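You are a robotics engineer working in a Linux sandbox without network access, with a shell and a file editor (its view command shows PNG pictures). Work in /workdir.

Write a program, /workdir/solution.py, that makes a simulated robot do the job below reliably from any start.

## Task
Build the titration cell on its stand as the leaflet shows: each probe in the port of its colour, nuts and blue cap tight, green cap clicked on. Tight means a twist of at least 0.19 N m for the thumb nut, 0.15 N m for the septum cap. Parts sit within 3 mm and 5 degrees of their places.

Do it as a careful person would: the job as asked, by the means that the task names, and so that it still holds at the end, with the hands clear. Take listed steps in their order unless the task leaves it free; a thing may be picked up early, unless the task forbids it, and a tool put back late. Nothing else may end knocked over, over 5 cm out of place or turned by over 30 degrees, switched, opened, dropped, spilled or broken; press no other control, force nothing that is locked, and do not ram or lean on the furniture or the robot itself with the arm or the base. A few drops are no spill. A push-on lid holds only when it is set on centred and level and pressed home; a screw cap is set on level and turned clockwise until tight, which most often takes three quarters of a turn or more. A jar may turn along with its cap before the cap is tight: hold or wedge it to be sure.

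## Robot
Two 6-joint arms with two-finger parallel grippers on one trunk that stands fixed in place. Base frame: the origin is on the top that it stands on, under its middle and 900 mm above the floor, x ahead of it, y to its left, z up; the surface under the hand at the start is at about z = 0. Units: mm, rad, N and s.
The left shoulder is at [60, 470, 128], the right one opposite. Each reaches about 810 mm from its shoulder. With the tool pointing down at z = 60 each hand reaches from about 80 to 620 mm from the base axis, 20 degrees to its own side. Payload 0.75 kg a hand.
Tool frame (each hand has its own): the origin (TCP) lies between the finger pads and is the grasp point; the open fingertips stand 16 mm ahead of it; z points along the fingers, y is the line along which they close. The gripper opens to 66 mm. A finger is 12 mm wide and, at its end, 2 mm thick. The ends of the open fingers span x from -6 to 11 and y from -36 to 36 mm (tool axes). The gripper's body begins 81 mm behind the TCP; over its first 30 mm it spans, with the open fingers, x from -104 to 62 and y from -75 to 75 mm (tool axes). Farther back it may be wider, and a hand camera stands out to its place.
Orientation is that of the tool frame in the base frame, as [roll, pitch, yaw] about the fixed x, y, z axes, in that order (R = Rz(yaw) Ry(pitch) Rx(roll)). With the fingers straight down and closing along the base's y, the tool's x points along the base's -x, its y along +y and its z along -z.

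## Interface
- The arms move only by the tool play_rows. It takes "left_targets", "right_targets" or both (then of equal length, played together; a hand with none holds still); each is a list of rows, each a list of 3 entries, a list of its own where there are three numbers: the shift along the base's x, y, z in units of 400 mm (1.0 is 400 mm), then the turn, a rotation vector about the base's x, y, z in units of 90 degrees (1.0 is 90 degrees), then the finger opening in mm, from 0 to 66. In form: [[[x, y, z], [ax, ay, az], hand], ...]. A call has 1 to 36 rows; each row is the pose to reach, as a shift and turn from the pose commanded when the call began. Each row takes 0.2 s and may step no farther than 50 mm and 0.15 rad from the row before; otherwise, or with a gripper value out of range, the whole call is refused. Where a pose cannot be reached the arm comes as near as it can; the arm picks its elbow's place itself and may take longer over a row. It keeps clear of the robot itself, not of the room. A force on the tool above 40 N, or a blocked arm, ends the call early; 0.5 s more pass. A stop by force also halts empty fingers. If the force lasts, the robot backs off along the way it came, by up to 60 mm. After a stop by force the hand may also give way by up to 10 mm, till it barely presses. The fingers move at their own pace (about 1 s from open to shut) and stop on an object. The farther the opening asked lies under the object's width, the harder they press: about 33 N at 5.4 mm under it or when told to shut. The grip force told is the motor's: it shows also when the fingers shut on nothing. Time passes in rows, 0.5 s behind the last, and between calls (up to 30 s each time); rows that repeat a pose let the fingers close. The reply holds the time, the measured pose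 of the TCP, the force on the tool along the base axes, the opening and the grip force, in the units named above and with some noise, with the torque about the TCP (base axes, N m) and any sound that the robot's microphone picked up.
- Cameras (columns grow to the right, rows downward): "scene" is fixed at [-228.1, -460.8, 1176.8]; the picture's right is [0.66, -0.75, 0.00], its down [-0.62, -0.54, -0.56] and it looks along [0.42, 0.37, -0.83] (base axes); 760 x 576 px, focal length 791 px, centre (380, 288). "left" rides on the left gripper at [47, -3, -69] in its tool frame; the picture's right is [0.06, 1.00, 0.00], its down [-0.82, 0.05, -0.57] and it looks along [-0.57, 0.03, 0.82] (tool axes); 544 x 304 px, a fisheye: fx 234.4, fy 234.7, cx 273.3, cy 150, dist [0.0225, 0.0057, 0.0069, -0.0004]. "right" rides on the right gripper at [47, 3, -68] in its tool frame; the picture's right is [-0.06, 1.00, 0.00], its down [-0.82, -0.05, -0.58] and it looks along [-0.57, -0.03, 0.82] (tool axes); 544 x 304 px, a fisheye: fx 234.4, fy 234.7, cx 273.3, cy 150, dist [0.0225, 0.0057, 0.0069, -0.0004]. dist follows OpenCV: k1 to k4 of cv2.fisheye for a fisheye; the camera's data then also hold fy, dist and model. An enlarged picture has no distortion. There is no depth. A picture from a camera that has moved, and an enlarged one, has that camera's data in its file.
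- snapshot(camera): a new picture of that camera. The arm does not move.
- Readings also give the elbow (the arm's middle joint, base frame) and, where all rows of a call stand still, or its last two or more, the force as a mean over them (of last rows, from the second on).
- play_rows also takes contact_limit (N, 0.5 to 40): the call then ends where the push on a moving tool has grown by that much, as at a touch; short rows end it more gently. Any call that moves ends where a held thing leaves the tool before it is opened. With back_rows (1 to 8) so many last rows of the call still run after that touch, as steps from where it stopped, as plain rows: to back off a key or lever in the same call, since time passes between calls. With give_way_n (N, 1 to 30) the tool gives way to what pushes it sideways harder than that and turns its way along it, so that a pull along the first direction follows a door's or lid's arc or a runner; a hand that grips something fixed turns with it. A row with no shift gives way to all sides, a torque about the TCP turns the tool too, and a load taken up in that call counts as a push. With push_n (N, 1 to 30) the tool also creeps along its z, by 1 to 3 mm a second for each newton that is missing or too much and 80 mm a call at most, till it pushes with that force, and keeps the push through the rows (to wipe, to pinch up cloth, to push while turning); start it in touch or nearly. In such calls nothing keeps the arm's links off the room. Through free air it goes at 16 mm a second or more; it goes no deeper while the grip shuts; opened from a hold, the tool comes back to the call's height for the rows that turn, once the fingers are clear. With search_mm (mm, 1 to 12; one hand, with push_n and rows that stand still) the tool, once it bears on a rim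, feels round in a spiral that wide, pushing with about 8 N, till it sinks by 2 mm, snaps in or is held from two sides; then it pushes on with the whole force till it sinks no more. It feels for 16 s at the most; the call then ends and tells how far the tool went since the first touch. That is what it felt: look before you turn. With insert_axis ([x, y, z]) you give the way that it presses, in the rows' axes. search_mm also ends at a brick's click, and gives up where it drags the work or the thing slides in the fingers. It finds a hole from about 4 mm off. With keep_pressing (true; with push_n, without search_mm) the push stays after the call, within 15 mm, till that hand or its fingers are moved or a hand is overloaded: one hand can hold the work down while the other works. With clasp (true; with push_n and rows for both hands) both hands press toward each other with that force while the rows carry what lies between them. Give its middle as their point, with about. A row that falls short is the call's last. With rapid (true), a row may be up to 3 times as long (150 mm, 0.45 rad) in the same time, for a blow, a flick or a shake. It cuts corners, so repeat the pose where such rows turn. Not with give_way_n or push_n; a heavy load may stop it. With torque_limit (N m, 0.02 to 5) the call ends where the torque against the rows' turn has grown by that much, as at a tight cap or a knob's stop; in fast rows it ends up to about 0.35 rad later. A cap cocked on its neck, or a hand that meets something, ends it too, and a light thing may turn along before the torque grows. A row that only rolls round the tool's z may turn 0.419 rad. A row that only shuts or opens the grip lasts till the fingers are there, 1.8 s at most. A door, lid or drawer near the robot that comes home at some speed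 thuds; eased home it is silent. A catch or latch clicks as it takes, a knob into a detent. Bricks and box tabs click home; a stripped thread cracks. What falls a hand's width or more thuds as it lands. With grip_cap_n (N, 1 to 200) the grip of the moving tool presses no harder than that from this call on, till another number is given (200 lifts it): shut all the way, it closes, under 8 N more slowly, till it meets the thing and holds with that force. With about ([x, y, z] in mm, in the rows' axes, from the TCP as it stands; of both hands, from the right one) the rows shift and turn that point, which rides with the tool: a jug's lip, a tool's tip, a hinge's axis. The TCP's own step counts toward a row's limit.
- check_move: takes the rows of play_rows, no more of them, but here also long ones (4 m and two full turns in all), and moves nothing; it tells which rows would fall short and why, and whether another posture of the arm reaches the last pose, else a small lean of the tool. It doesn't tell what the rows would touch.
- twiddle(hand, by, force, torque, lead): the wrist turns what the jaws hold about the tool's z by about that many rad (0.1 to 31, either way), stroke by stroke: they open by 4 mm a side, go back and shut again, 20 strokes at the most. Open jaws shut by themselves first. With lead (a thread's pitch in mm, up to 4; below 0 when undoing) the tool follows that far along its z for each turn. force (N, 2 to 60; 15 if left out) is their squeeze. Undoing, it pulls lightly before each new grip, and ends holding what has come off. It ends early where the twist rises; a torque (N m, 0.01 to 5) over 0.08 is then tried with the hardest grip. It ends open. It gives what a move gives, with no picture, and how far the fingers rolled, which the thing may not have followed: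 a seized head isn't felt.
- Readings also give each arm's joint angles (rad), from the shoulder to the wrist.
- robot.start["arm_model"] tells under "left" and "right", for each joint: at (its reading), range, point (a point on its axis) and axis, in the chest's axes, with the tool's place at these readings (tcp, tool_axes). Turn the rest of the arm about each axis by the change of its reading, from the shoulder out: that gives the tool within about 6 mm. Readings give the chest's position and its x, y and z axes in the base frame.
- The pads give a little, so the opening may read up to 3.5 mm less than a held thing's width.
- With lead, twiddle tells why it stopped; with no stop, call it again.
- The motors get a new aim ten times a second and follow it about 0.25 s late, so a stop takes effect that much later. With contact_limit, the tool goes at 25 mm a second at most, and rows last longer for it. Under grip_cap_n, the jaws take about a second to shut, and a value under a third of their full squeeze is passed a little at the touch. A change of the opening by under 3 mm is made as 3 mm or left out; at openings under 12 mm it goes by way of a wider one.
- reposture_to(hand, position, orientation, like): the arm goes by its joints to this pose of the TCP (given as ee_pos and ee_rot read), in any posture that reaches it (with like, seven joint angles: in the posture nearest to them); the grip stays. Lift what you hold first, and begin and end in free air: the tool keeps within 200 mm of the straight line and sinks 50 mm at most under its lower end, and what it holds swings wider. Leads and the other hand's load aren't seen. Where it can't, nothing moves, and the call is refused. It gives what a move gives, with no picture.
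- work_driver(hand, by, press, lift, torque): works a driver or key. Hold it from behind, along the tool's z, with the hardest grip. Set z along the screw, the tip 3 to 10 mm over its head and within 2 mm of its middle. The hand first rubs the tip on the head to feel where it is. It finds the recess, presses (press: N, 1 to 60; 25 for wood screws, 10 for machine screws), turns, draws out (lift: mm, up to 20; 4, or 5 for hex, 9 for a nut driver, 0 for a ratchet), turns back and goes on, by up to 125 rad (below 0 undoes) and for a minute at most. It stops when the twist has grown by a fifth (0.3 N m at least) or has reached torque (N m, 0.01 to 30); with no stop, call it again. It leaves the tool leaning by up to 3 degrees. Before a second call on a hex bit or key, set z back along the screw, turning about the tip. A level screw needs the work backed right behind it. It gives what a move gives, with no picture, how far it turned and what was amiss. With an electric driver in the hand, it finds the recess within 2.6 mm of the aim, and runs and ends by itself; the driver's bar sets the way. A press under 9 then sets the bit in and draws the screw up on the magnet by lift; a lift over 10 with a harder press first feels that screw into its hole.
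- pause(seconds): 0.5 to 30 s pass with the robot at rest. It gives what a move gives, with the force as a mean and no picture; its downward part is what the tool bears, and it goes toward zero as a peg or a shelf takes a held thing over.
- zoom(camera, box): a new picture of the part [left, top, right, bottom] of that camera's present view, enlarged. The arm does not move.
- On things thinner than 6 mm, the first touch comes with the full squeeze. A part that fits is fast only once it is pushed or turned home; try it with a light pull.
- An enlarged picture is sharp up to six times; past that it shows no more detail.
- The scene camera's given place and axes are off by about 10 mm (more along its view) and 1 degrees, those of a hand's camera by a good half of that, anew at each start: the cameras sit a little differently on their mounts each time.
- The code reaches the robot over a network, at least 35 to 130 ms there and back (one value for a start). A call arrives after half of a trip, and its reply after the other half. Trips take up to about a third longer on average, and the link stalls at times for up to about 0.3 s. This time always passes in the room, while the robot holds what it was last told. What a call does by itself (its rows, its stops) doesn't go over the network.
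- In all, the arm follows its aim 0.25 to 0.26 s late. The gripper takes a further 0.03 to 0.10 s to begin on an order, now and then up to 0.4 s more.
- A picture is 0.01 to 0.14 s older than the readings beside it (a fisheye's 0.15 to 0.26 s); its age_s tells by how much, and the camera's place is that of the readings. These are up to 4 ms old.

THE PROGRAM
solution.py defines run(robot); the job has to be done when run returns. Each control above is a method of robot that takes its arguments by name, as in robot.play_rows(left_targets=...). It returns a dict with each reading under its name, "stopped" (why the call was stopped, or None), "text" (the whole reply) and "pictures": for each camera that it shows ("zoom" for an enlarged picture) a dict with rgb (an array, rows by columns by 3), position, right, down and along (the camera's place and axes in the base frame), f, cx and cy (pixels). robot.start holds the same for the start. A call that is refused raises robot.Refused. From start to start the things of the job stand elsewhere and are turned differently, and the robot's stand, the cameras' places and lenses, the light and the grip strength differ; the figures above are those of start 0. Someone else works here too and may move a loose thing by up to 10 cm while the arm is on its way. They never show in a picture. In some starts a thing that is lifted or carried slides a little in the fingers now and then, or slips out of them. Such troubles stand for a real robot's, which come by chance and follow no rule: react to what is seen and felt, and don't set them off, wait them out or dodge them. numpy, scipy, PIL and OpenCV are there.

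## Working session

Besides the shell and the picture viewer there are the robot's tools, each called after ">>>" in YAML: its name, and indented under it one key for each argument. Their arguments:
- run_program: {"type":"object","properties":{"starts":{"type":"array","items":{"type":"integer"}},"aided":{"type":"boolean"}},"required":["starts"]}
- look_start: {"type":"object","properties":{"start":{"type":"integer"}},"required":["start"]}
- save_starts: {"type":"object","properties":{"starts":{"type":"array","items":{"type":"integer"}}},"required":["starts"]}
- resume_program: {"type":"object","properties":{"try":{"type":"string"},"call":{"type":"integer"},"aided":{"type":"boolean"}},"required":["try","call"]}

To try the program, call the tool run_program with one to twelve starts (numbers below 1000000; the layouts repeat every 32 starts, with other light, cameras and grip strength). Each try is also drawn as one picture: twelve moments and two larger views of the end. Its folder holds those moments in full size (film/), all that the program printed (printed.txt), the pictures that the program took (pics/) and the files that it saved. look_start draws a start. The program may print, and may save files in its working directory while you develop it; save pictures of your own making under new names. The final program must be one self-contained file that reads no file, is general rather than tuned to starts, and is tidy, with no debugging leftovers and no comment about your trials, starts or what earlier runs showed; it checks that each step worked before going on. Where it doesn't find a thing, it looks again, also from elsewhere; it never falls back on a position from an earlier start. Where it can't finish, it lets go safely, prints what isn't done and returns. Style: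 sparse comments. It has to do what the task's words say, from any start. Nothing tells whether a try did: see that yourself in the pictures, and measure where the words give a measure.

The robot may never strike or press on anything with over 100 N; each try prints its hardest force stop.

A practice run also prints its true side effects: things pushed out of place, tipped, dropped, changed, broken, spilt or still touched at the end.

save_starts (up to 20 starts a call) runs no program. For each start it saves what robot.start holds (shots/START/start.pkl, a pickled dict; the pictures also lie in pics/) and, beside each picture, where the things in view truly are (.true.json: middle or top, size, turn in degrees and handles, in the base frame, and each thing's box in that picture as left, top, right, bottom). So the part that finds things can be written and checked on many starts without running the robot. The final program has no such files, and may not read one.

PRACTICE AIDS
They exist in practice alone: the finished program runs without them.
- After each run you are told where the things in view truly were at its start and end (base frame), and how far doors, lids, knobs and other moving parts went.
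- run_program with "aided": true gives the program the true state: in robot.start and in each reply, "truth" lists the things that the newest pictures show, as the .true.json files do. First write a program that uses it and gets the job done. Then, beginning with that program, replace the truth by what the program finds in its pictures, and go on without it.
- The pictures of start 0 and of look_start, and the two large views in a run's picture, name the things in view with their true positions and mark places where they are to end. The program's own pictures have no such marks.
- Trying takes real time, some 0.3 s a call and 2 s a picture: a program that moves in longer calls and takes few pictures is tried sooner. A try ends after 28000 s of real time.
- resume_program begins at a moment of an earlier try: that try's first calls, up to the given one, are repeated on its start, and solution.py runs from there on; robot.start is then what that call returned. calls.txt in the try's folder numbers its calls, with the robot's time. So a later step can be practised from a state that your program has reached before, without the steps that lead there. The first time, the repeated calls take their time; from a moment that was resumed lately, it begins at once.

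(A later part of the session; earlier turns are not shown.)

```bash
cd /workdir && cat src/45_plan.py src/50_job.py src/90_run.py
```

```text
# ---------------------------------------------------------------- planning

Stance = namedtuple("Stance", "cost index above")
Plan = namedtuple("Plan", "cost side tilt grip")


class Hold:
    """Where a part is pinched: its width there, the height of the fingertips, and the point."""

    def __init__(self, width, tips, wall=0.0, back=0.0, pad=2.0, spare=22.0, steepest=45, lift=70.0):
        self.width, self.tips, self.wall, self.back, self.pad = width, tips, wall, back, pad
        self.opening, self.lift = min(width + spare, 66), lift
        self.tilts = [tilt for tilt in (0, 12, 24, 33, 40, 45, 52, 58, 64) if tilt <= steepest]

    def grips(self, tilt, step):
        """Poses of the tool in the part's frame: for each wall that it may take, all round the part."""
        tilt = tilt * DEG
        height = self.tips + 8 * np.cos(tilt) + (9.5 - self.pad) * np.sin(tilt)
        lean = rot(-EY * tilt) @ DOWN @ pose((-self.pad, 0, 8 - TIP))
        return [[rot(EZ * yaw * DEG) @ pose((-self.back, wall, height)) @ lean for yaw in range(0, 360, step)]
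                for wall in {self.wall, -self.wall}]


HOLDS = {
    "centring ring": Hold(8.2, 7.5, wall=34.7, spare=16),
    "glass": Hold(3, 58, wall=45.7, spare=18, lift=60),
    "cross": Hold(38, 3, pad=3.5, spare=16),
    "seal ring": Hold(11, 3, wall=44.5, spare=16),
    "head": Hold(21, PLATE + 2.5),
    "nut": Hold(26.4, 3.5, pad=0, spare=18),
    "septum": Hold(19.4, 7),
    "blue cap": Hold(31.3, 4, pad=0, spare=18),
    "drain tube": Hold(14, 88, spare=12, steepest=64, lift=82),
    "dosing tip": Hold(14, 88, spare=12, steepest=64, lift=82),
    "electrode": Hold(16, 88, spare=12, steepest=64, lift=82),
    "drying tube": Hold(24.2, 50, spare=12, steepest=64, lift=50),
    "green cap": Hold(24.8, 3, spare=18),
}


def turns(shape):
    """The turns after which a shape is the same."""
    return [rot(EZ * yaw) for yaw in np.arange(0, 6.28, shape.turn or 15 * DEG)]


def with_margin(points, reach=0.0):
    """Adds to each point the room it needs, which grows with its distance from the fingertips."""
    return np.c_[points, .05 * np.minimum(norm(points, axis=1) + reach, 300)]


@cache
def hand_points(opening):
    fingers = finger_shapes(0).surface(6)
    fingers = fingers[fingers[:, 2] < TIP - 5]
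    return [with_margin(fingers + np.sign(fingers[:, 1:2]) * EY * opening / 2), with_margin(HAND.surface(11))]


class Room:
    """What an arm has to keep clear of."""
    FOREARM_POINTS = with_margin(FOREARM.surface(22), 300)

    def __init__(self, world, side, moved={}):
        other = next(limb for limb in world.limbs.values() if limb.side != side)
        bodies = world.fixtures() + other.bodies() + [(finger_shapes(66), other.T)]
        bodies += [(t.shape, moved.get(t, t.T)) for t in world.things if t.known and moved.get(t, 0) is not None]
        self.side, self.limb = side, world.limbs[side]
        self.solids = [(solid, inv(T)) for shape, T in bodies for solid in shape.solids]
        corners = [carry(T, solid.corners) for shape, T in bodies for solid in shape.solids]
        self.low, self.high = np.array([c.min(0) for c in corners]), np.array([c.max(0) for c in corners])

    def gap(self, points, margins, most, floor=True):
        margins = np.broadcast_to(margins, len(points))
        least = min((points[:, 2] - margins).min(), most) if floor else most
        low, high = self.low - most - margins.max(), self.high + most + margins.max()
        for i in np.flatnonzero(((low < points.max(0)) & (high > points.min(0))).all(1)):
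            near = ((points > low[i]) & (points < high[i])).all(1)
            if near.any():
                solid, back = self.solids[i]
                least = min(least, (solid.distance(carry(back, points[near])) - margins[near]).min())
        return least

    def arm_gap(self, q, opening, load=None, most=18.0):
        frames = chain(self.side, q)
        clouds = [(frames[-1], points) for points in hand_points(round(opening))]
        clouds += [(frames[2], self.FOREARM_POINTS)] + ([] if load is None else [(frames[-1], load)])
        return min(self.gap(carry(T, points[:, :3]), points[:, 3], most) for T, points in clouds)

    def stance(self, tools, opening, column):
        """The cost, index and upper joint angles of the best tool pose to come down to, or None."""
        options, best = [], None
        for i, T in enumerate(tools):
            ends = [solve_joints(self.side, pose(EZ * height) @ T) for height in (0, column)]
            if reach(self.side, T[:3, 3]) > 185 and all(map(self.limb.allows, ends)):
                options.append((12 * abs(ends[0][3]) + ends[0][5] ** 2 / 2 + 2 / ends[1][2] ** 2, i, ends))
        for cost, i, (low, high) in sorted(options, key=lambda option: option[:2]):
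            if best and cost >= best.cost:
                break
            gap = 7.0
            for share in np.linspace(0, 1, int(column / 30) + 2):
                if gap > 1:
                    gap = self.arm_gap(follow(self.side, low + (high - low) * share, pose(
                        EZ * column * share) @ tools[i]), opening, most=gap)
            cost += (7 - gap) ** 2 / 2
            if gap > 1 and not (best and cost >= best.cost):
                best = Stance(cost, i, high)
        return best

    def route(self, start, goal, opening, load=None):
        """Waypoints from start to goal, by way of raised postures where the straight way is not free."""
        nodes = [start, *raised(self.side, start), *raised(self.side, goal), goal]
        half, last = len(nodes) // 2, len(nodes) - 1
        ends = [self.arm_gap(q, opening, load) for q in (start, goal)]

        @cache
        def free(a, b):
            length = joint_travel(nodes[a], nodes[b])
            shares = np.linspace(0, 1, int(length / 22) + 2)[1:]
            for share in sorted(shares, key=lambda share: share * 7.3 % 1):
                q = nodes[a] + (nodes[b] - nodes[a]) * share
                needed = min(16, *(gap - 2 + joint_travel(q, end) / 10 for gap, end in zip(ends, (start, goal))))
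                if not self.limb.allows(q, 0) or self.arm_gap(q, opening, load, needed + 1) < needed:
                    return False
            return True

        ways = [list(dict.fromkeys((0, a, b, last))) for a in range(half) for b in range(half, last + 1)]
        ways.sort(key=lambda way: sum(joint_travel(nodes[a], nodes[b]) + 40 for a, b in zip(way, way[1:])))
        for way in ways:
            if all(free(*leg) for leg in sorted(zip(way, way[1:]), key=lambda leg: leg[0] < half <= leg[1])):
                return [nodes[i] for i in way[1:]]
        raise Trouble("there is no free way for the arm")


def raised(side, q):
    """Postures with the wrist higher and, as needed or by choice, nearer."""
    x, y, z = chain(side, q)[4, :3, 3] - shoulder(side)
    for rise, share in ((50, 1), (110, 1), (180, 1), (270, 1), (60, .75), (180, .7), (300, .6)):
        height = min(z + rise, 500)
        radius = np.clip(np.hypot(x, y) * share, 220, np.sqrt(592 ** 2 - height ** 2))
        change = posture(side, radius, 0, height + 128 - LINKS[5, 2])[1:3] - q[1:3]
        yield q + np.r_[0, change, 0, -change.sum(), 0]


class Seat:
    """Where a part belongs. It may first touch at mouth above that, and comes down from column."""

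    def __init__(self, parent, local, mouth=0.0, column=0.0, hold=None, push=3.0, thread=0.0, torque=0.0):
        self.parent, self.local, self.mouth, self.column = parent, local, mouth, max(column, mouth + 28)
        self.hold, self.push, self.thread, self.torque = hold, push, thread, torque

    @property
    def T(self):
        return self.parent.T @ self.local


def seats(world):
    """The kinds of parts and their seats, in the leaflet's order."""
    stand, glass, head = world["stand"], world["glass"], world["head"]

    def on(parent, z, at=(0, 0), **more):
        return Seat(parent, pose((*at, z)), **more)

    return [("centring ring", on(stand, DECK + 2, mouth=5, column=130)),
            ("glass", on(stand, DECK + 2, mouth=16, column=130)),
            ("cross", on(glass, 24, column=75, push=0, hold=Hold(10, 3, back=12.5, pad=3.5, spare=14, steepest=0))),
            ("seal ring", on(glass, 75, mouth=7, column=55)),
            ("head", on(stand, HEAD_HEIGHT, mouth=28)),
            *[("nut", on(stand, HEAD_HEIGHT + PLATE, rod, mouth=13.6, thread=1, torque=.19)) for rod in RODS],
            ("septum", on(head, 26, mouth=6, push=22)),
            ("blue cap", on(head, 21, mouth=19, thread=3, torque=.15)),
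            *[(kind, on(head, PLATE - depth, PORTS[kind], mouth=depth, push=12)) for kind, depth in
              (("drain tube", 66), ("dosing tip", 66), ("electrode", 66), ("drying tube", 13))],
            ("green cap", on(world["drying tube"], 71, mouth=9, push=22))]


def room_for(world, side, thing, seat, moved={}):
    """The room without the part, and without the vessel that the fingers have to enter with it."""
    return Room(world, side, {**moved, thing: None, **({seat.parent: None} if seat.hold else {})})


def plan_transfer(world, thing, start, seat, moved={}):
    """The best plan by which one arm takes the thing from start to its seat, or None."""
    hold, shape = seat.hold or HOLDS[thing.kind], thing.shape
    rooms = {side: (Room(world, side, {**moved, thing: None}), room_for(world, side, thing, seat, moved))
             for side in SIDES}
    plans = []
    for tilt, side in product(hold.tilts[:1 if seat.torque else None], SIDES):
        if plans and tilt >= min(plan.cost for plan in plans):
            break
        for grips in hold.grips(tilt, 90 if thing.kind == "cross" else 15):
            for choice in [[grip] for grip in grips] if shape.turn else [grips]:
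                places = [seat.T @ turn @ choice[0] for turn in turns(shape)]
                place = rooms[side][1].stance(places, hold.width + 8, seat.column)
                pick = place and rooms[side][0].stance([start @ grip for grip in choice], hold.opening, hold.lift)
                if pick:
                    plans.append(Plan(tilt + place.cost + pick.cost, side, tilt, choice[pick.index]))
    return min(plans, key=lambda plan: plan.cost, default=None)


def plan_order(world, waiting):
    """Of the probes and their seats, the order in which they are least in each other's way."""
    @cache
    def best(left):
        moved = {thing: seat.T for thing, seat in waiting.items() if thing not in left}
        orders = []
        for thing in left:
            plan = plan_transfer(world, thing, thing.T, waiting[thing], moved)
            cost, rest = best(tuple(other for other in left if other is not thing))
            orders.append((cost + (plan.cost if plan else 999) ** 2, [thing] + rest))
        return min(orders, key=lambda order: order[0], default=(0, []))

    return best(tuple(waiting))[1]


def free_spots(world, thing, avoid):
    """Places on the table or the mat where the thing has room, with how much."""
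    spots = np.array([(x, y, 9.0) for x in range(20, 680, 22) for y in range(-640, 641, 22)])
    spots = spots[np.minimum(reach("left", spots), reach("right", spots)) < 570]
    bodies = world.fixtures() + [(t.shape, t.T) for t in world.things if t.known and t is not thing] + avoid
    gaps = np.min([solid.distance(carry(inv(T), spots + EZ * z)) for shape, T in bodies for solid in shape.solids
                   for z in (0, 55) if solid.high[2] > 5], axis=0) - thing.shape.width / 2
    for spot, gap in zip(spots[gaps > 22], gaps[gaps > 22]):
        height = world.ground_at(thing, spot)[0]
        if height != 2:
            yield np.array([*spot[:2], height]), gap


def plan_relay(world, thing, seat, avoid=[], moved={}):
    """A stop on the table, from which the thing can go on to its seat, and the plan to get there."""
    def strain(place, gap):
        there = min(max(reach(side, place), reach(side, thing.middle), 570) for side in SIDES)
        onward = min(max(reach(side, place), 520) + max(reach(side, goal), 480) for side in SIDES)
        return there + 2 * onward - 2 * min(gap, 70) + .05 * norm(place - thing.middle)

    goal, tried = moved.get(world["stand"], world["stand"].T)[:3, 3], []
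    for place, _ in sorted(free_spots(world, thing, avoid), key=lambda spot: strain(*spot)):
        if len(tried) < 40 and all(norm(place - other) > 40 for other in tried):
            tried.append(place)
            stop = Seat(GROUND, pose(place, EZ * yaw_of(thing.T)), column=HOLDS[thing.kind].lift, push=0)
            plan = plan_transfer(world, thing, thing.T, stop)
            if plan and (moved or plan_transfer(world, thing, stop.T, seat)):
                return stop, plan
    raise Trouble(f"no arm can bring the {thing.kind} to its place")


def site_strain(world, rods, slack):
    """How far the hand must lean for the probes with the rods there; inf if the nuts are out of reach."""
    def lean(side, place, z):
        return next((tilt for tilt in range(0, 66, 2) if world.limbs[side].allows(
            posture(side, reach(side, place), 0, z, tilt * DEG))), 90)

    middle = np.mean(rods, axis=0)
    if any(min(reach(side, place) for side in SIDES) > limit - slack
           for place, limit in [(middle, 510)] + [(rod, 522) for rod in rods]):
        return np.inf
    return max(min(max(lean(side, world[kind].middle, 200), lean(side, middle, 270)) for side in SIDES)
               for kind in SLOTS)


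def trail(T, rod, shift, hitch):
    """The stand's poses while one rod is pulled by shift; the rest swings in behind it, as a trailer does."""
    count = int(norm(shift) / 15) + 1
    poses = [T]
    for _ in range(count):
        turn = cross(unit(T[:3, :3] @ rod), shift / count)[2] / hitch
        T = pose(shift / count) @ T @ pose(rod) @ rot(EZ * turn) @ pose(-rod)
        poses.append(T)
    return poses


def plan_drag(world):
    """Where to pull the stand so that every step can be reached, or None if it may stay."""
    stand, rods = world["stand"], np.c_[RODS, np.zeros(3)]
    if site_strain(world, carry(stand.T, rods), 0) <= 60:
        return None
    fixed = Room(world, "left", {thing: None for thing in world.things if thing.kind != "rack"})
    outline = stand.shape.solids[0].surface(14)
    outline = outline[(outline[:, 2] < 5) & (abs(outline[:, :2]).max(1) > 70)] * (1, 1, 0)
    at_first = fixed.gap(carry(stand.T, outline), 0, 15, floor=False)
    options = []
    for rod, x, y in product(rods, range(-420, 201, 20), range(-300, 301, 20)):
        shift = np.array([x, y, 0.0])
        if norm(shift) > 25 and unit(stand.T[:3, :3] @ rod) @ unit(shift) > .2 and min(
                reach(side, stand.T[:3, 3] + shift) for side in SIDES) < 530:
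            ways = [trail(stand.T, rod, shift, hitch) for hitch in (110, 400)]
            strain = max(site_strain(world, carry(way[-1], rods), 8) for way in ways)
            options.append((max(strain, 35) + .04 * norm(shift), rod, shift, ways))
    for cost, rod, shift, ways in sorted(options, key=lambda option: option[0]):
        if cost < np.inf and all(fixed.gap(carry(T, outline), 0, 15, floor=False) >= min(12, at_first - 3 + k)
                                 for way in ways for k, T in enumerate(way)):
            return rod, shift, ways
    raise Trouble("the stand cannot be brought within reach")
# ---------------------------------------------------------------- looking

WIDE = [100, 0, 444, 150]
TILES = [[x, y, x + 380, y + 288] for x, y in ((90, 30), (330, 130), (60, 200), (290, 288))]
# Views of the table from a hand: radius, bearing, height, tilt and roll.
OUTLOOKS = [(280, 10, 315, 0, 40), (450, -5, 340, 30, 0), (320, -35, 315, 0, -70),
            (450, -40, 340, 30, 0), (450, -72, 340, 25, 0), (300, -70, 315, 0, 70)]


def outlook(side, radius, bearing, z, tilt=0, roll=0):
    return posture(side, radius, bearing * DEG * SIDES[side], z, tilt * DEG, roll * DEG * SIDES[side])


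def box_of(thing, T=None, grow=0.0):
    corners = thing.shape.corners
    return carry(thing.T if T is None else T, list(product(*zip(corners.min(0) - grow, corners.max(0) + grow))))


class Lookout:
    """Takes pictures and moves the arms through free air."""

    def __init__(self, robot):
        self.robot, self.world = robot, World()
        self.arms = {side: Arm(robot, limb) for side, limb in self.world.limbs.items()}
        self.lenses = robot.start["pictures"]

    def look(self, source, box=None):
        """Takes a picture and returns the known things that it shows in their places."""
        world = self.world
        if box is None:
            world.take_in(source, self.robot.snapshot(camera=source)["pictures"][source])
        else:
            world.take_in(source, self.robot.zoom(camera=source, box=box)["pictures"]["zoom"])
        if source in self.arms and not self.arms[source].held:
            world.see_fingers()
        return {thing for thing, match in world.track_all().items() if match.seen}

    def look_at(self, source, points):
        lens, scene = self.lenses[source], source == "scene"
        points = carry(inv((self.world.scene if scene else self.world.limbs[source].mount).T), points)
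        angle = np.arccos(unit(points)[:, 2:])
        uv = unit(points[:, :2]) * (np.tan(angle) if scene else angle) * lens["f"] + (lens["cx"], lens["cy"])
        bounds = np.array([(0, 0), (760, 576)] if scene else [(80, 0), (464, 220)])
        half = np.clip(np.ptp(uv, axis=0) / 2 + 8, 50, np.ptp(bounds, axis=0) / 2)
        middle = np.clip((uv.min(0) + uv.max(0)) / 2, bounds[0] + half, bounds[1] - half)
        return self.look(source, [int(v) for v in (*(middle - half), *(middle + half))])

    def travel(self, arm, goal, opening=None):
        """Goes to a posture, once the other arm is out of the way."""
        for other in self.arms.values():
            if other is not arm:
                self.park(other)
        self.go(arm, goal, opening or arm.opening)

    def go(self, arm, goal, opening):
        room, load = Room(self.world, arm.side, {arm.held: None}), None
        if arm.held:
            load = with_margin(carry(arm.held.local, arm.held.shape.surface(8)))
        way = room.route(arm.limb.angles, goal, max(opening, arm.limb.width), load)
        arm.opening = opening
        arm.go(*way)

    def park(self, arm):
        goal = outlook(arm.side, 240, 60, 315)
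        if joint_travel(arm.limb.angles, goal) > 100:
            self.go(arm, goal, arm.opening)

    def survey(self):
        """Finds all things and, from seeing them with each hand, the errors of the arms."""
        world = self.world
        for side, arm in self.arms.items():
            arm.shift(EZ * (315 - arm.limb.T[2, 3]), step=30)
            arm.go(outlook(side, 280, -20, 315), outlook(side, 240, 60, 315))
        for box in [None] + TILES:
            self.look("scene", box)
            if box is None:
                world.find_leaflet()
                whole = self.world.picture
            world.discover_all()
        for side, arm in self.arms.items():
            for view in OUTLOOKS:
                arm.go(outlook(side, *view))
                self.look(side, WIDE)
                world.discover_all()
            arm.go(outlook(side, 240, 60, 315))
        self.look("scene")
        world.leaflet_score -= .1
        world.find_leaflet()
        world.discover_all()

    def views(self, place):
        """Takes one picture after another, first of the surroundings of a place and then of all."""
        around = place + circle(150, 0, n=8)
        yield self.look_at("scene", around)
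        for side in sorted(SIDES, key=lambda side: reach(side, place)):
            for view in sorted(OUTLOOKS, key=lambda view: norm(chain(side, outlook(side, *view))[-1, :3, 3] - place)):
                self.travel(self.arms[side], outlook(side, *view))
                yield self.look(side, WIDE)
            self.park(self.arms[side])
            for box in TILES:
                yield self.look("scene", box)

    def find(self, thing):
        """Searches for a thing that is not where it was."""
        thing.known = False
        if self.world.source in self.arms and self.world.discover(thing):
            return
        for _ in self.views(thing.middle):
            if self.world.discover(thing):
                return
        raise Trouble(f"the {thing.kind} cannot be found")


# ---------------------------------------------------------------- handling parts

class Job(Lookout):
    def sight(self, arm, thing, *more):
        """Looks at a loose thing with the hand's camera; it may have been moved meanwhile."""
        tips = carry(arm.limb.tool.T, [(0, y * (arm.limb.width / 2 + 14), z) for y in (-1, 1) for z in (TIP, -10)])
        points = np.vstack([box_of(thing, grow=8), tips, *more])
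        if thing not in self.look_at(arm.side, points):
            thing.loosen(spread(4, 5 * (thing.shape.turn > 0), 5, 2))
            if thing not in self.look_at(arm.side, np.vstack([points, box_of(thing, grow=25)])):
                self.find(thing)
                raise Trouble(f"the {thing.kind} was not where it had been")

    def settle(self, arm, part, goal, within, any_yaw=True):
        """Steers part, a pose in the tool frame, till it is sideways within so many mm of the goal."""
        for _ in range(4):
            arm.steer(part, goal, any_yaw=any_yaw)
            miss = pose_miss(arm.limb.tool.T @ part, goal)
            if norm(miss[3:5]) < within and abs(miss[5]) < 1.6:
                return

    def pick(self, arm, thing, grip, hold):
        def above():
            stance = Room(self.world, arm.side, {thing: None}).stance([thing.T @ grip], hold.opening, hold.lift)
            if not stance:
                raise Trouble(f"there is no room to take the {thing.kind}")
            return stance.above

        self.travel(arm, above(), hold.opening)
        self.sight(arm, thing)
        above()
        part, any_yaw = inv(grip), False
        arm.steer(part, pose(EZ * (min(thing.shape.height - hold.tips, 24) + 9)) @ thing.T, any_yaw=any_yaw, step=14)
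        self.sight(arm, thing)
        self.settle(arm, part, thing.T, 1.0, any_yaw)
        arm.set_opening(0)
        if not hold.width - 5 < arm.limb.width < hold.width + 2.5:
            arm.set_opening(hold.opening)
            arm.shift(EZ * hold.lift, step=20)
            thing.loosen(spread(4, 10 * (thing.shape.turn > 0), 5, 2))
            raise Trouble(f"the fingers missed the {thing.kind}")
        thing.attach(arm.limb.tool)
        thing.loosen(spread(2.5, 2, 1, 1) if hold.wall else spread(1, 2 * (thing.shape.turn > 0), .8, .5))
        arm.held = thing
        arm.shift(EZ * hold.lift, step=14)

    def watch(self, arm, seat):
        """Measures where the held part sits in the fingers and where its seat is."""
        thing = arm.held
        thing.loosen(spread(.3, .2, .2, .2))
        points = np.vstack([box_of(thing, grow=6), box_of(thing, seat.T, 22)])
        seen = self.look_at(arm.side, points)
        if thing not in seen:
            thing.loosen(spread(5, 5 * (thing.shape.turn > 0), 3, 3))
            seen = self.look_at(arm.side, points)
        return seen

    def place(self, arm, seat):
        thing, world = arm.held, self.world
        hold, any_yaw = seat.hold or HOLDS[thing.kind], not thing.shape.turn
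        options = [seat.local @ turn for turn in turns(thing.shape)]
        stance = room_for(world, arm.side, thing, seat).stance(
            [seat.parent.T @ local @ inv(thing.local) for local in options], hold.width + 8, seat.column)
        if not stance:
            raise Trouble(f"there is no room to set the {thing.kind} down")
        local = options[stance.index]

        def goal(height):
            return pose(EZ * height) @ seat.parent.T @ local

        def height():
            return thing.T[2, 3] - goal(0)[2, 3]

        self.travel(arm, stance.above)
        self.watch(arm, seat)
        if seat.column > seat.mouth + 50:
            arm.steer(thing.local, goal(seat.column - 5), goal(seat.mouth + 28), any_yaw=any_yaw, step=16)
            self.watch(arm, seat)
        arm.steer(thing.local, goal(seat.mouth + 9), any_yaw=any_yaw)
        if seat.mouth:
            self.watch(arm, seat)
            self.look_at("scene", np.vstack([box_of(thing, grow=25), box_of(thing, seat.T, 25)]))
            self.settle(arm, thing.local, goal(seat.mouth + 3.5), .6, any_yaw)
            arm.steer(thing.local, goal(max(seat.mouth - 7, -1)), any_yaw=any_yaw, step=4, touch=True)
            note("entered", height())
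        arm.steer(thing.local, goal(-1), any_yaw=any_yaw, step=6, touch=True, push=seat.push)
        note("seated", height())
        arm.relax()
        if seat.torque:
            self.screw(arm, seat)
        self.release(arm, seat.parent, hold)
        arm.shift(EZ * seat.column, step=16)
        thing.loosen(spread(1.5, 2 * (thing.shape.turn > 0), 1.5, 1.5))
        seen = self.look_at(arm.side, box_of(thing, grow=30))
        self.look_at("scene", box_of(thing, grow=30))
        note("ended", thing in seen, log(inv(local) @ thing.local) * (57, 57, 57, 1, 1, 1))

    def release(self, arm, parent, hold):
        arm.held.attach(parent)
        arm.held = None
        arm.set_opening(hold.width + 8)

    def screw(self, arm, seat):
        for _ in range(4):
            arm.call("twiddle", hand=arm.side, by=31.0, force=15, torque=seat.torque * 1.4, lead=seat.thread)
            note("twiddled", arm.held.T[2, 3], arm.reply["text"])
            arm.rebase()
            if "twist" in arm.reply["text"].lower():
                break

    def transfer(self, thing, seat, plan):
        arm = self.arms[plan.side]
        self.pick(arm, thing, plan.grip, seat.hold or HOLDS[thing.kind])
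        self.place(arm, seat)

    def fit(self, kind, seat):
        world = self.world
        for attempt in range(4):
            try:
                loose = [t for t in world.things if t.kind == kind and not t.fitted]
                thing = min(loose, key=lambda t: (not t.known, norm(t.middle - seat.T[:3, 3])))
                if not thing.known:
                    self.find(thing)
                plan = plan_transfer(world, thing, thing.T, seat)
                if not plan:
                    self.transfer(thing, *plan_relay(world, thing, seat))
                    continue
                self.transfer(thing, seat, plan)
                thing.fitted = True
                return
            except Trouble as trouble:
                note("trouble", trouble)
                if any(arm.held for arm in self.arms.values()):
                    raise
        raise Trouble(f"the {kind} could not be fitted")

    def build(self):
        self.survey()
        self.todo = seats(self.world)
        self.work()

    def work(self):
        while self.todo:
            kind, seat = self.todo[0]
            if kind in SLOTS:
                kind = plan_order(self.world, {self.world[k]: s for k, s in self.todo if k in SLOTS})[0].kind
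                seat = dict(self.todo)[kind]
            self.fit(kind, seat)
            self.todo.remove((kind, seat))
        for arm in self.arms.values():
            self.park(arm)
def run(robot):
    try:
        Job(robot).build()
    except Trouble as trouble:
        print("Not done:", trouble)
```

```bash
cd /workdir && cat dev/log.py dev/build.py dev/p1.py dev/lib.py dev/sub.py dev/worlds.py; ls runs; ls runs/011_start8 | head -30
```

```text
# ---- development logging
import os, pickle, time, re, traceback
np.set_printoptions(suppress=True, precision=2, linewidth=200)
NAMES={'cell stirrer stand':'stand','centring ring':'centring ring','glass titration cell':'glass','stirring cross':'cross','seal ring':'seal ring','cell head':'head','rubber septum':'septum','drying tube':'drying tube','platinum electrode':'electrode','dosing tip':'dosing tip','drain tube':'drain tube','thumb nut':'nut','septum cap':'blue cap','vent cap':'green cap','probe holder':'rack'}
class D: n=0; truth=[]; f=None; job=None; stop_after=None; resume=None; pic=0; rgb=None; ms=[]; t0=time.time(); calls=[]; focus=None; brief=[]
def note(*a):
    if D.f is None: D.f=open('log.txt','w')
    print('%3d'%D.n,*[('%.2f'%x if isinstance(x,float) else x) for x in a],file=D.f,flush=True)
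def tru(th):
    c=[u for u in D.truth if NAMES[u['name']]==th.kind]
    if not c: return ''
    u=min(c,key=lambda u:norm(np.array(u['centre'])-th.middle))
    return 'true %s tilt%d z%s est-true %s'%(np.array(u['centre']),u['tilt'],u['foot_top_z'],(th.middle-u['centre']).round(1))
class Proxy:
    def __init__(s,r): s.r=r; s.start=r.start; s.Refused=r.Refused; D.truth=r.start.get('truth',[])
    def __getattr__(s,name):
        def f(**k):
            D.n+=1; rep=getattr(s.r,name)(**k)
            if rep.get('truth'):
                new=rep['truth']; names={u['name'] for u in new}; D.truth=new+[u for u in D.truth if u['name'] not in names]
            if name in('zoom','snapshot'):
                D.rgb=next(iter(rep['pictures'].values()))['rgb']; D.box=k.get('box')
            else:
                side=k.get('hand') or ('left' if 'left_targets' in k else 'right'); rows=k.get(side+'_targets',[])
                extra=[l for l in rep['text'].split('\n') if not re.match(r'(t|left_.*|right_.*|chest.*|stopped):|.*joints allow',l)]
                note('   .',name[:4],side[0],len(rows),'t%.0f'%rep['t'],'p',np.array(rep[side+'_ee_pos']),'F',np.array(rep[side+'_ft_force']),'w',rep[side+'_width'],rep[side+'_grasp_force'],rep['stopped'] or '',' | '.join(extra)[:400])
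            D.calls.append((name,k,{a:b for a,b in rep.items() if a!='pictures'}))
            return rep
        return f
def wrap_(cls,name,before=None,after=None):
    old=getattr(cls,name)
    def new(self,*a,**k):
        if before: before(self,*a,**k)
        r=old(self,*a,**k)
        if after: after(self,r,*a,**k)
        return r
    setattr(cls,name,new)
def _tracked(W,ms):
    img=np.ascontiguousarray(D.rgb[...,::-1])
    for m in list(ms.values())+D.ms:
        if m.count<12 or not hasattr(m,'fits') or len(m.fits)!=len(m.points): continue
        for u,f in zip(m.picture.project(m.T,m.points,m.normals)[0],m.fits):
            if (abs(u)<5000).all(): cv2.circle(img,tuple(int(x) for x in np.round(u*16)),10,(0,255,0) if f>.5 else (255,0,255),-1,cv2.LINE_AA,4)
    os.makedirs('ov',exist_ok=True); cv2.putText(img,str(D.n),(3,14),0,.5,(0,0,255),2); cv2.imwrite('ov/%03d.jpg'%D.n,img)
    note('   #',W.source[0],'f%d'%W.picture.f,*['fing%d/%d'%(m.score*100,m.surprise) for m in D.ms],*['%s%d/%d%s'%(t.kind[:4],m.score*100,m.surprise,'' if m.seen else '!(%d)'%(m.shown*100)) for t,m in ms.items() if m.count>=12]); D.ms=[]
    th=D.focus
    if th is not None and th.known:
        s=tru(th)
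        if isinstance(th.parent,Frame) and not isinstance(th.parent,Thing) and D.grip is not None: s+=' inhand %s'%(log(D.grip@th.local)*[57,57,57,1,1,1]).round(1)
        note('     ',th.kind,s, '| stand',tru(W['stand'])[-18:])
wrap_(World,'track_all',after=_tracked)
wrap_(World,'see_fingers',after=lambda W,m:D.ms.append(m))
wrap_(World,'discover',after=lambda W,r,th,*a,**k: r and note('found',th.kind,th.middle,tru(th)))
def _pick(J,arm,th,grip,hold): D.focus,D.grip=th,grip; note('PICK',th.kind,arm.side,'tilt %d'%(angle_between(grip[:3,2],-EZ)/DEG),th.middle,'cpu %.0f'%time.process_time())
wrap_(Job,'pick',before=_pick)
wrap_(Job,'place',before=lambda J,arm,seat:note('PLACE',arm.held.kind,seat.T[:3,3]))
def _fit(J,kind,seat):
    if D.stop_after is not None and len(J.todo)<=D.stop_after: raise Trouble('dev stop')
    note('STEP',kind,'real %.0f'%(time.time()-D.t0))
    keep=J.robot,J.lenses,J.world.picture; J.robot=J.world.picture=None; J.lenses={k:{a:v[a] for a in('f','cx','cy')} for k,v in J.lenses.items()}
    for a in J.arms.values(): a.robot=None
    for t in J.world.things: t.shape=None
    import sys,io
    class P(pickle.Pickler):
        def persistent_id(s,o):
            if o is GROUND: return 'GROUND'
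            if isinstance(o,type) and globals().get(o.__name__) is o: return o.__name__
    with open('ck_%03d.pkl'%D.n,'wb') as f: P(f).dump(J)
    for t in J.world.things: t.shape=SHAPES[t.kind]
    J.robot,J.lenses,J.world.picture=keep
    for a in J.arms.values(): a.robot=J.robot
wrap_(Job,'fit',before=_fit)
def load_job(path,robot):
    class U(pickle.Unpickler):
        def persistent_load(s,i): return globals()[i]
    J=U(open(path,'rb')).load(); J.robot=robot; J.world.source=None
    for a in J.arms.values(): a.robot=robot
    for t in J.world.things: t.shape=SHAPES[t.kind]
    new=seats(J.world); J.todo=[next(n for n in new if n[0]==k and norm(n[1].local[:2,3]-s.local[:2,3])<1) for k,s in J.todo]
    return J
_run=run
def run(robot):
    robot=Proxy(robot)
    try:
        if D.resume:
            D.n=int(D.resume[-7:-4]); J=load_job(D.resume,robot)
            try: J.work()
            except Trouble as t: print('Not done:',t)
        else: _run(robot)
    except Exception: note(traceback.format_exc()); print(traceback.format_exc()[-600:])
    print('calls',D.n,'cpu %.0f real %.0f'%(time.process_time(),time.time()-D.t0),*D.brief)
    pickle.dump(D.calls,open('calls.pkl','wb'))
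"""usage: build.py [extra dev files or python statements...]   (none: the clean program)"""
import sys,glob
parts=[open(f).read().strip('\n') for f in sorted(glob.glob('/workdir/src/[0-9]*.py'))]+[open('/workdir/dev/'+f).read() if f.endswith('.py') else f for f in sys.argv[1:]]
open('/workdir/solution.py','w').write('\n\n\n'.join(parts)+'\n')
from lib import *
WS=pickle.load(open('worlds.pkl','rb'))
def make(s):
    W=World(); W.leaflet=WS[s]['leaflet']
    for kind,T in WS[s]['things']:
        t=next(t for t in W.things if t.kind==kind and not t.known); t.reset(GROUND,T,0.); t.known=True
    for h,l in W.limbs.items(): l.read(posture(h,260,60*DEG*SIDES[h],315))
    return W
def dry(W,routes=False,ims=[]):
    txt=[]; done=set()
    def do(th,seat,plan):
        if routes:
            side,grip=plan.side,plan.grip; hold=seat.hold or HOLDS[th.kind]; R=Room(W,side); R2=Room(W,side,{th:None})
            hi=R2.stance([th.T@grip],hold.opening,hold.lift)[2]
            to=room_for(W,side,th,seat).stance([seat.T@t@grip for t in turns(th.shape)],hold.width+8,seat.column)[2]
            try:
                a=R.route(posture(side,260,60*DEG*SIDES[side],315),hi,hold.opening)
                b=R2.route(hi,to,hold.width,with_margin(carry(inv(grip),th.shape.surface(8))))
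            except Trouble: txt[-1]+='/NOWAY'
        th.reset(seat.parent,seat.local,0.)
    S=seats(W); stand=W['stand']
    try: d=plan_drag(W)
    except Trouble: d=None; txt.append('NODRAG')
    if d:
        rod,shift,ways=d; avoid=[(stand.shape,T) for w in ways for T in w[::2]+w[-1:]]; txt.append('DRAG%s'%shift[:2])
        ims.append(top_view(W,.3,avoid))
        for th in W.things:
            if th.known and th.kind in HOLDS and th.kind not in SLOTS and min(sh.solids[0].distance(carry(inv(T),th.shape.corners)).min() for sh,T in avoid[1:])<12:
                try: stop,plan=plan_relay(W,th,None,avoid,{stand:ways[0][-1]}); txt.append('[%s:%s%d'%(th.kind[:4],plan.side[0],plan.tilt)); do(th,stop,plan)
                except Trouble: txt.append('[%s!!!'%th.kind)
        stand.reset(GROUND,ways[0][-1],0.); ims.append(top_view(W,.3))
    while S:
        kind,seat=S[0]
        if kind in SLOTS:
            kind=plan_order(W,{W[k]:s for k,s in S if k in SLOTS})[0].kind; seat=dict(S)[kind]
        S.remove((kind,seat))
        c=[t for t in W.things if t.kind==kind and t.known and t not in done]
        if not c: continue
        th=c[0]; done.add(th)
        plan=plan_transfer(W,th,th.T,seat)
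        if not plan and kind not in SLOTS:
            try: r=plan_relay(W,th,seat); txt.append('(%s%d'%(r[1].side[0],r[1].tilt)); do(th,*r); plan=plan_transfer(W,th,th.T,seat)
            except Trouble: pass
        if plan: txt.append('%s:%s%d'%(kind[:4],plan.side[0],plan.tilt)); do(th,seat,plan)
        else: txt.append(kind[:4].upper()+'!!!'); th.reset(seat.parent,seat.local,0.)
    return ' '.join(txt)
if __name__=='__main__':
    ims=[]
    for s in (list(map(int,sys.argv[1:])) or range(20)):
        t0=time.time(); W=make(s); print(s,[round(norm((W['stand'].T[:3,3]-shoulder(h))[:2])) for h in SIDES],dry(W,True,ims),'%.1fs'%(time.time()-t0),flush=True)
    if ims: mont(ims,'../tmp/a.png',4)
import glob,pickle,sys,json,time,os
sys.path.insert(0,'/workdir')
from mont import mont
for _f in sorted(glob.glob('/workdir/src/[0-8]*.py')): exec(compile(open(_f).read(),_f,'exec'))
np.set_printoptions(suppress=True, precision=2, linewidth=170)
NAMES={'cell stirrer stand':'stand','centring ring':'centring ring','glass titration cell':'glass','stirring cross':'cross','seal ring':'seal ring','cell head':'head','rubber septum':'septum','drying tube':'drying tube','platinum electrode':'electrode','dosing tip':'dosing tip','drain tube':'drain tube','thumb nut':'nut','septum cap':'blue cap','vent cap':'green cap','probe holder':'rack'}
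def true_pose(t):
    T=pose([*t['centre'][:2],t['centre'][2]-t['size'][2]/2 if t['tilt'] else t['foot_top_z'][0]],EZ*t['yaw']*DEG)
    if t['name']=='cell head': T=T@pose([0,-11.5,0])
    return T
def dec(rec):
    d=dict(rec); d['rgb']=cv2.imdecode(rec['png'],1)[...,::-1].copy(); return d
def overlay(rgb,ms,k=1,crop=None,size=360):
    img=np.ascontiguousarray(rgb[...,::-1]); o=np.zeros(2)
    if crop is not None:
        uv=crop.picture.project(crop.T,crop.points,crop.normals)[0]; c=(uv.min(0)+uv.max(0))/2; h=np.ptp(uv,axis=0).max()*.62+4
        k=size/2/h; o=c-h
        img=cv2.warpAffine(img,np.array([[k,0,-k*o[0]],[0,k,-k*o[1]]]),(size,size),flags=cv2.INTER_CUBIC)
    elif k!=1: img=cv2.warpAffine(img,np.array([[k,0,0],[0,k,0.]]),(int(img.shape[1]*k),int(img.shape[0]*k)),flags=cv2.INTER_CUBIC)
    for m in ms:
        if m.count<12 or not hasattr(m,'fits') or len(m.fits)!=len(m.points): continue
        uv=m.picture.project(m.T,m.points,m.normals)[0]
        for u,f in zip((uv-o)*k,m.fits):
            if (abs(u)<5000).all(): cv2.circle(img,tuple(int(x) for x in np.round(u*16)),12,(0,255,0) if f>.5 else (255,0,255),-1,cv2.LINE_AA,4)
    return img
def myq(h,q): return np.array(q)[[0,1,3,4,5,6]]*SIGNS[h]
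def rec_q(r):
    T=np.eye(4); T[:3,:3]=r['R']; T[:3,3]=r['p']; return follow(r['hand'],myq(r['hand'],r['q']),T)
def wire(img,W,shape,T,col=(0,255,255),k=1):
    back=inv(W.camera.T)@T
    for s in shape.solids:
        P=carry(back,s.corners)
        if P[:,2].min()<5: continue
        h=cv2.convexHull((W.picture.pixel(P)*k*16).clip(-1e6,1e6).astype(np.int32)); cv2.polylines(img,[h],True,col,1,cv2.LINE_AA,4)
    return img
def draw_world(W,rgb,ms=(),k=1):
    img=overlay(rgb,ms,k)
    for sh,T in W.fixtures(): wire(img,W,sh,T,k=k)
    for l in W.limbs.values():
        if l.side==W.source: continue
        for sh,T in l.bodies()+[(finger_shapes(round(l.width)),l.tool.T)]: wire(img,W,sh,T,(255,200,0),k=k)
    return img
def errors(W,truth):
    out={}
    for t in W.things:
        c=[true_pose(u) for u in truth if NAMES[u['name']]==t.kind]
        if not c: continue
        if not t.known: out.setdefault(t.kind,[]).append(None); continue
        T=min(c,key=lambda T:norm(T[:3,3]-t.T[:3,3])); y=0
        if t.shape.turn: y=((yaw_of(t.T)-yaw_of(T)+t.shape.turn/2)%t.shape.turn-t.shape.turn/2)/DEG
        out.setdefault(t.kind,[]).append(np.r_[t.T[:3,3]-T[:3,3],y])
    return out
def top_view(W,k=.33,extra=()):
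    img=np.full((int(1000*k),int(1500*k),3),235,np.uint8)
    px=lambda P:np.c_[(750-P[:,1])*k,(900-P[:,0])*k]
    for sh,T in W.fixtures()+[(t.shape,t.T) for t in sorted(W.things,key=lambda t:-t.shape.radius) if t.known]+list(extra):
        for s in (sh.solids[:1] if sh is MAST else sh.solids):
            c=(120,120,120) if s.colour is None else tuple(float(v) for v in np.clip(130+unit(s.colour)[::-1]*130,0,255))
            cv2.polylines(img,[cv2.convexHull((px(carry(T,s.corners))*16).astype(np.int32))],True,c,1,cv2.LINE_AA,4)
    for h in SIDES:
        for r in (480,600): cv2.circle(img,tuple(int(v) for v in px(shoulder(h)[None])[0]),int(r*k),(200,170,170),1,cv2.LINE_AA)
    return img
def sub(f,a,b):
    f='/workdir/'+f; s=open(f).read(); assert s.count(a)==1,(f,a[:60],s.count(a)); open(f,'w').write(s.replace(a,b))
"""True worlds of starts 0..19 -> worlds.pkl"""
from cl import *
from d4pose import rack_pose
out={}
for s in range(20):
    D=pickle.load(open(f'../shots/{s}/start.pkl','rb')); T={}
    for f in glob.glob(f'../shots/{s}/pics/*.true.json'):
        for u in json.load(open(f))['things']: T[(u['name'],tuple(u['centre']))]=u
    truth=list(T.values())
    try: truth=pickle.load(open(f'../runs/008_start{s}/log.pkl','rb'))['start']['truth']
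    except Exception: pass
    W=World(); W.take_in('scene',D['pictures']['scene']); W.find_leaflet()
    c=[c for c in C if c['s']==s and c['tag']=='full']
    if c: W=world_of(c[0])[0]; W.leaflet=None; W.find_leaflet()
    if W.leaflet_score<.54 or abs(W.leaflet[1,3])>400: W.leaflet=pose([580,80,0],-EZ*np.pi/2)
    things=[(NAMES[u['name']],true_pose(u)) for u in truth]; R=rack_pose(truth)
    if R is not None and 'rack' not in dict(things): things.append(('rack',R))
    out[s]=dict(things=things,leaflet=W.leaflet); print(s,len(things),set(SHAPES)-set(dict(things)),round(W.leaflet_score,2),W.leaflet[:2,3])
pickle.dump(out,open('worlds.pkl','wb'))
002_start0
003_start2
004_start2
005_start1
005_start10
005_start6
005_start7
006_start14
006_start18
006_start5
006_start6
007_start10
007_start9
008_start0
008_start1
008_start10
008_start12
008_start15
008_start16
008_start17
008_start2
008_start3
008_start4
008_start7
008_start8
009_start1
009_start18
009_start8
009_start9
010_start1
010_start8
010_start9
011_start1
011_start12
011_start8
012_start1
012_start12
012_start3
012_start8
calls.pkl
calls.txt
ck_039.pkl
ck_062.pkl
ck_087.pkl
ck_105.pkl
ck_127.pkl
ck_151.pkl
film
film.png
log.txt
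ov
pics
printed.txt
solution.py
```

View /workdir/start0/pics/000_scene.png

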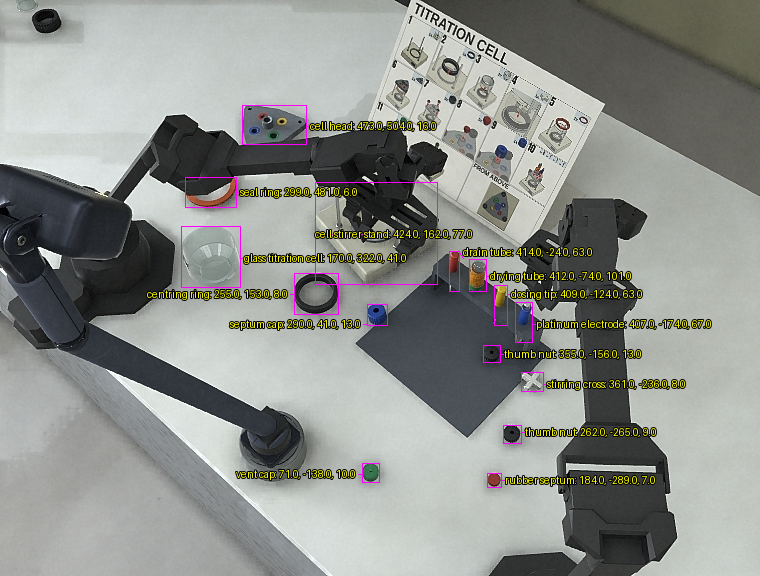

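```bash
cd /workdir && tail -5 runs/011_start8/calls.txt | cut -c1-200; head -5 runs/011_start8/calls.txt | cut -c1-200; sed -n '/STEP head/,$p' runs/011_start8/log.txt | cut -c1-220; cat runs/011_start8/printed.txt
```

```text
158 290.9 s play_rows
159 293.7 s play_rows
160 295.2 s play_rows
161 297.5 s play_rows
162 299.8 s play_rows
1 1.6 s play_rows
2 9.3 s play_rows
3 11.3 s play_rows
4 19.2 s play_rows
5 21.3 s play_rows
127 STEP head real 421
127 PICK head left tilt 0 [448.99 430.92  15.84] cpu 15
128    . play l 22 t244 p [415.7 346.1 121. ] F [ 0.1 -0.7  3.1] w 43.00 0.10  left joints allow a turn about the tool's z of: [4.014, -1.92]
129    . play l 9 t247 p [437.3 426.9 102. ] F [0.4 0.  2.7] w 43.00 0.10  left joints allow a turn about the tool's z of: [4.363, -1.571]
130    # l f295 fing100/0 head99/0
130       head true [444. 431.  16.] tilt0 z[0.0, 32.0] est-true [ 4.9 -0.1 -0.2] | stand e [ 3.5 -1.8  0.6]
131    . play l 6 t249 p [437.2 426.4  56.1] F [1.1 0.  2.4] w 43.00 0.10  left joints allow a turn about the tool's z of: [4.363, -1.571]
132    # l f219 fing91/0 head98/0
132       head true [444. 431.  16.] tilt0 z[0.0, 32.0] est-true [ 4.9 -0.1 -0.2] | stand e [ 3.5 -1.8  0.6]
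133    . play l 5 t250 p [436.8 426.   32. ] F [ 0.4 -0.5  1.9] w 43.00 0.10  left joints allow a turn about the tool's z of: [4.363, -1.571]
134    . play l 1 t252 p [436.3 426.   30.8] F [2.2 0.2 5.9] w 21.40 32.90  left joints allow a turn about the tool's z of: [4.363, -1.571]
135    . play l 8 t254 p [436.3 426.5  98.4] F [ 2.1 -0.3 -4.5] w 21.40 33.20  left joints allow a turn about the tool's z of: [4.363, -1.571]
135 PLACE head [183.36 130.21 124.08]
136    . play l 19 t259 p [372.2 253.  169.6] F [ 3.2 -2.2 -4.9] w 21.40 33.10  left joints allow a turn about the tool's z of: [3.142, -2.793]
137    . play l 19 t263 p [219.  141.1 245.2] F [ 0.9 -1.6 -6. ] w 21.40 33.80  left joints allow a turn about the tool's z of: [1.92, -4.189]
138    . play l 9 t266 p [183.2 132.3 211. ] F [ 1.8 -6.7  0.2] w 21.40 33.00  left joints allow a turn about the tool's z of: [1.571, -4.363]
139    # l f219 stan100/0!(5) rack100/1 sept96/0 nut89/0 nut96/0 head87/0
139       head true [169. 133. 197.] tilt1 z[180.0, 214.0] est-true [ 3.8 -0.8 -0.8] inhand [ 0.1  0.1 -0.2  0.1 -0.3  1.5] | stand e [ 3.5 -1.8  0.6]
140    . play l 4 t267 p [182.5 133.3 193.1] F [ 2.1 -5.9  0.2] w 21.40 32.90  left joints allow a turn about the tool's z of: [1.571, -4.363]
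141    # l f219 stan93/0!(6) rack100/0 sept100/0 nut56/2 nut96/0 head87/0
141       head true [169. 134. 179.] tilt0 z[162.0, 195.0] est-true [ 2.8 -1.  -0.7] inhand [ 0.2  0.1 -0.2  0.1 -0.3  1.5] | stand e [ 3.5 -1.8  0.6]
142    # s f2337 stan72/0 rack100/0 nut96/1 head91/3 seal100/0 cent35/1!(43) glas7/0!(27) cros36/9!(29)
142       head true [169. 134. 179.] tilt0 z[162.0, 195.0] est-true [ 2.2 -1.4 -1.1] inhand [ 0.1  0.1 -0.2 -0.  -0.3  1.4] | stand e [ 3.5 -1.8  0.6]
143    . play l 3 t269 p [181.2 133.1 187.5] F [-0.1 -1.8 -0.7] w 21.40 32.90  left joints allow a turn about the tool's z of: [1.571, -4.363]
144    . play l 3 t270 p [181.9 132.9 188.7] F [ 0.5 -0.6 -5.4] w 21.40 33.30  left joints allow a turn about the tool's z of: [1.571, -4.363]
145    . play l 5 t272 p [181.1 132.7 179.6] F [-0.7 -2.3  1.1] w 21.40 33.00  left joints allow a turn about the tool's z of: [1.571, -4.363]
145 entered 24.36
146    . play l 8 t274 p [181.1 132.6 155.8] F [-0.7 -3.1  5.2] w 21.40 33.50  left joints allow a turn about the tool's z of: [1.571, -4.363]
146 seated 0.56
147    . play l 2 t275 p [181.1 132.6 155.8] F [ 1.2 -3.4  1.6] w 21.40 33.50  left joints allow a turn about the tool's z of: [1.571, -4.363]
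148    . play l 1 t277 p [181.1 132.5 155.9] F [ 0.5 -0.8  0. ] w 29.40 0.00  left joints allow a turn about the tool's z of: [1.571, -4.363]
149    . play l 6 t279 p [181.4 132.5 215.5] F [ 0.3 -0.2 -2.8] w 29.40 0.10  left joints allow a turn about the tool's z of: [1.571, -4.363]
150    # l f219 fing100/0 stan85/0 rack100/0 sept100/0 nut100/2 nut92/0 nut96/0 head97/1
150       head true [168. 133. 141.] tilt0 z[125.0, 157.0] est-true [ 3.1 -1.5 -0.6] | stand e [ 3.5 -1.8  0.6]
151    # s f2411 stan70/0 rack100/0 nut93/1 head98/1 cent37/3!(33) glas9/0!(13)
151       head true [168. 133. 141.] tilt0 z[125.0, 157.0] est-true [ 2.9 -1.7 -0.8] | stand e [ 3.5 -1.7  0.6]
151 ended True [-0.12 -0.13 -0.06  0.39  0.13  0.08]
151 STEP nut real 510
151 PICK nut left tilt 0 [187.1  -73.62   8.31] cpu 16
152    . play l 19 t283 p [189.7 -52.2 116.9] F [-2.   9.9 -1.1] w 44.40 0.00  left hand out of reach, approached as far as the arm can: row 15 (row 15: the arm would meet the robot's body; short by 14.0 mm and 0.07 rad)
153    # l f475 fing100/0 rack100/0 nut91/1
153       nut true [184. -71.   9.] tilt0 z[0.0, 17.0] est-true [ 3.1 -2.4 -0.7] | stand e [ 3.4 -1.6  0.7]
154    . play l 8 t285 p [188.5 -47.5  91.5] F [  2.4 -10.1   0.4] w 44.40 0.00  left hand out of reach, approached as far as the arm can: row 2 (row 2: the arm would meet the robot's body; short by 5.0 mm and 0.017 rad)
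155    # l f485 fing93/0 rack100/2!(14) nut90/0
155       nut true [184. -71.   9.] tilt0 z[0.0, 17.0] est-true [ 3.1 -2.4 -0.7] | stand e [ 3.4 -1.6  0.7]
156    . play l 11 t287 p [188.3 -48.5  97.2] F [0.  2.8 2. ] w 44.40 0.10  left hand out of reach, approached as far as the arm can: row 6 (row 6: the arm would meet the robot's body; short by 12.0 mm and 0.035 rad) | l
157    . play l 12 t289 p [188.5 -49.7 113.9] F [-0.1 -0.8  2.9] w 44.40 0.10  left hand out of reach, approached as far as the arm can: row 6 (row 6: the arm would meet the robot's body; short by 4.0 mm and 0.017 rad) |
158    . play l 14 t291 p [187.8 -52.7 131.8] F [0.6 0.2 2.5] w 44.40 0.10  left hand out of reach, approached as far as the arm can: row 8 (row 8: the arm would meet the robot's body; short by 8.0 mm and 0.035 rad) | le
159    . play l 17 t294 p [187.8 -56.6 140. ] F [ 0.5 -1.1  3.5] w 44.40 0.10  left hand out of reach, approached as far as the arm can: row 11 (row 11: the arm would meet the robot's body; short by 3.0 mm and 0.017 rad)
160    . play l 1 t295 p [187.7 -56.2 135.5] F [ 0.5 -4.   2.2] w 0.00 25.10  left joints allow a turn about the tool's z of: [2.443, -3.491]
161    . play l 1 t298 p [187.6 -56.  135.3] F [ 1.1 -3.   1.8] w 43.90 0.00  left joints allow a turn about the tool's z of: [2.443, -3.491]
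162    . play l 10 t300 p [188.6 -45.2 289. ] F [-1.6  2.3 -1.1] w 43.90 0.00  left hand out of reach, approached as far as the arm can: row 8 (row 8: the arm is stretched; short by 12.0 mm and 0.0 rad) | left joints all
162 trouble the fingers missed the nut
162 PICK nut left tilt 0 [187.12 -73.39   8.3 ] cpu 16
162 trouble there is no free way for the arm
162 PICK nut left tilt 0 [187.12 -73.39   8.3 ] cpu 16
162 trouble there is no free way for the arm
162 PICK nut left tilt 0 [187.12 -73.39   8.3 ] cpu 16
162 trouble there is no free way for the arm
Not done: the nut could not be fitted
calls 162 cpu 16 real 544
```

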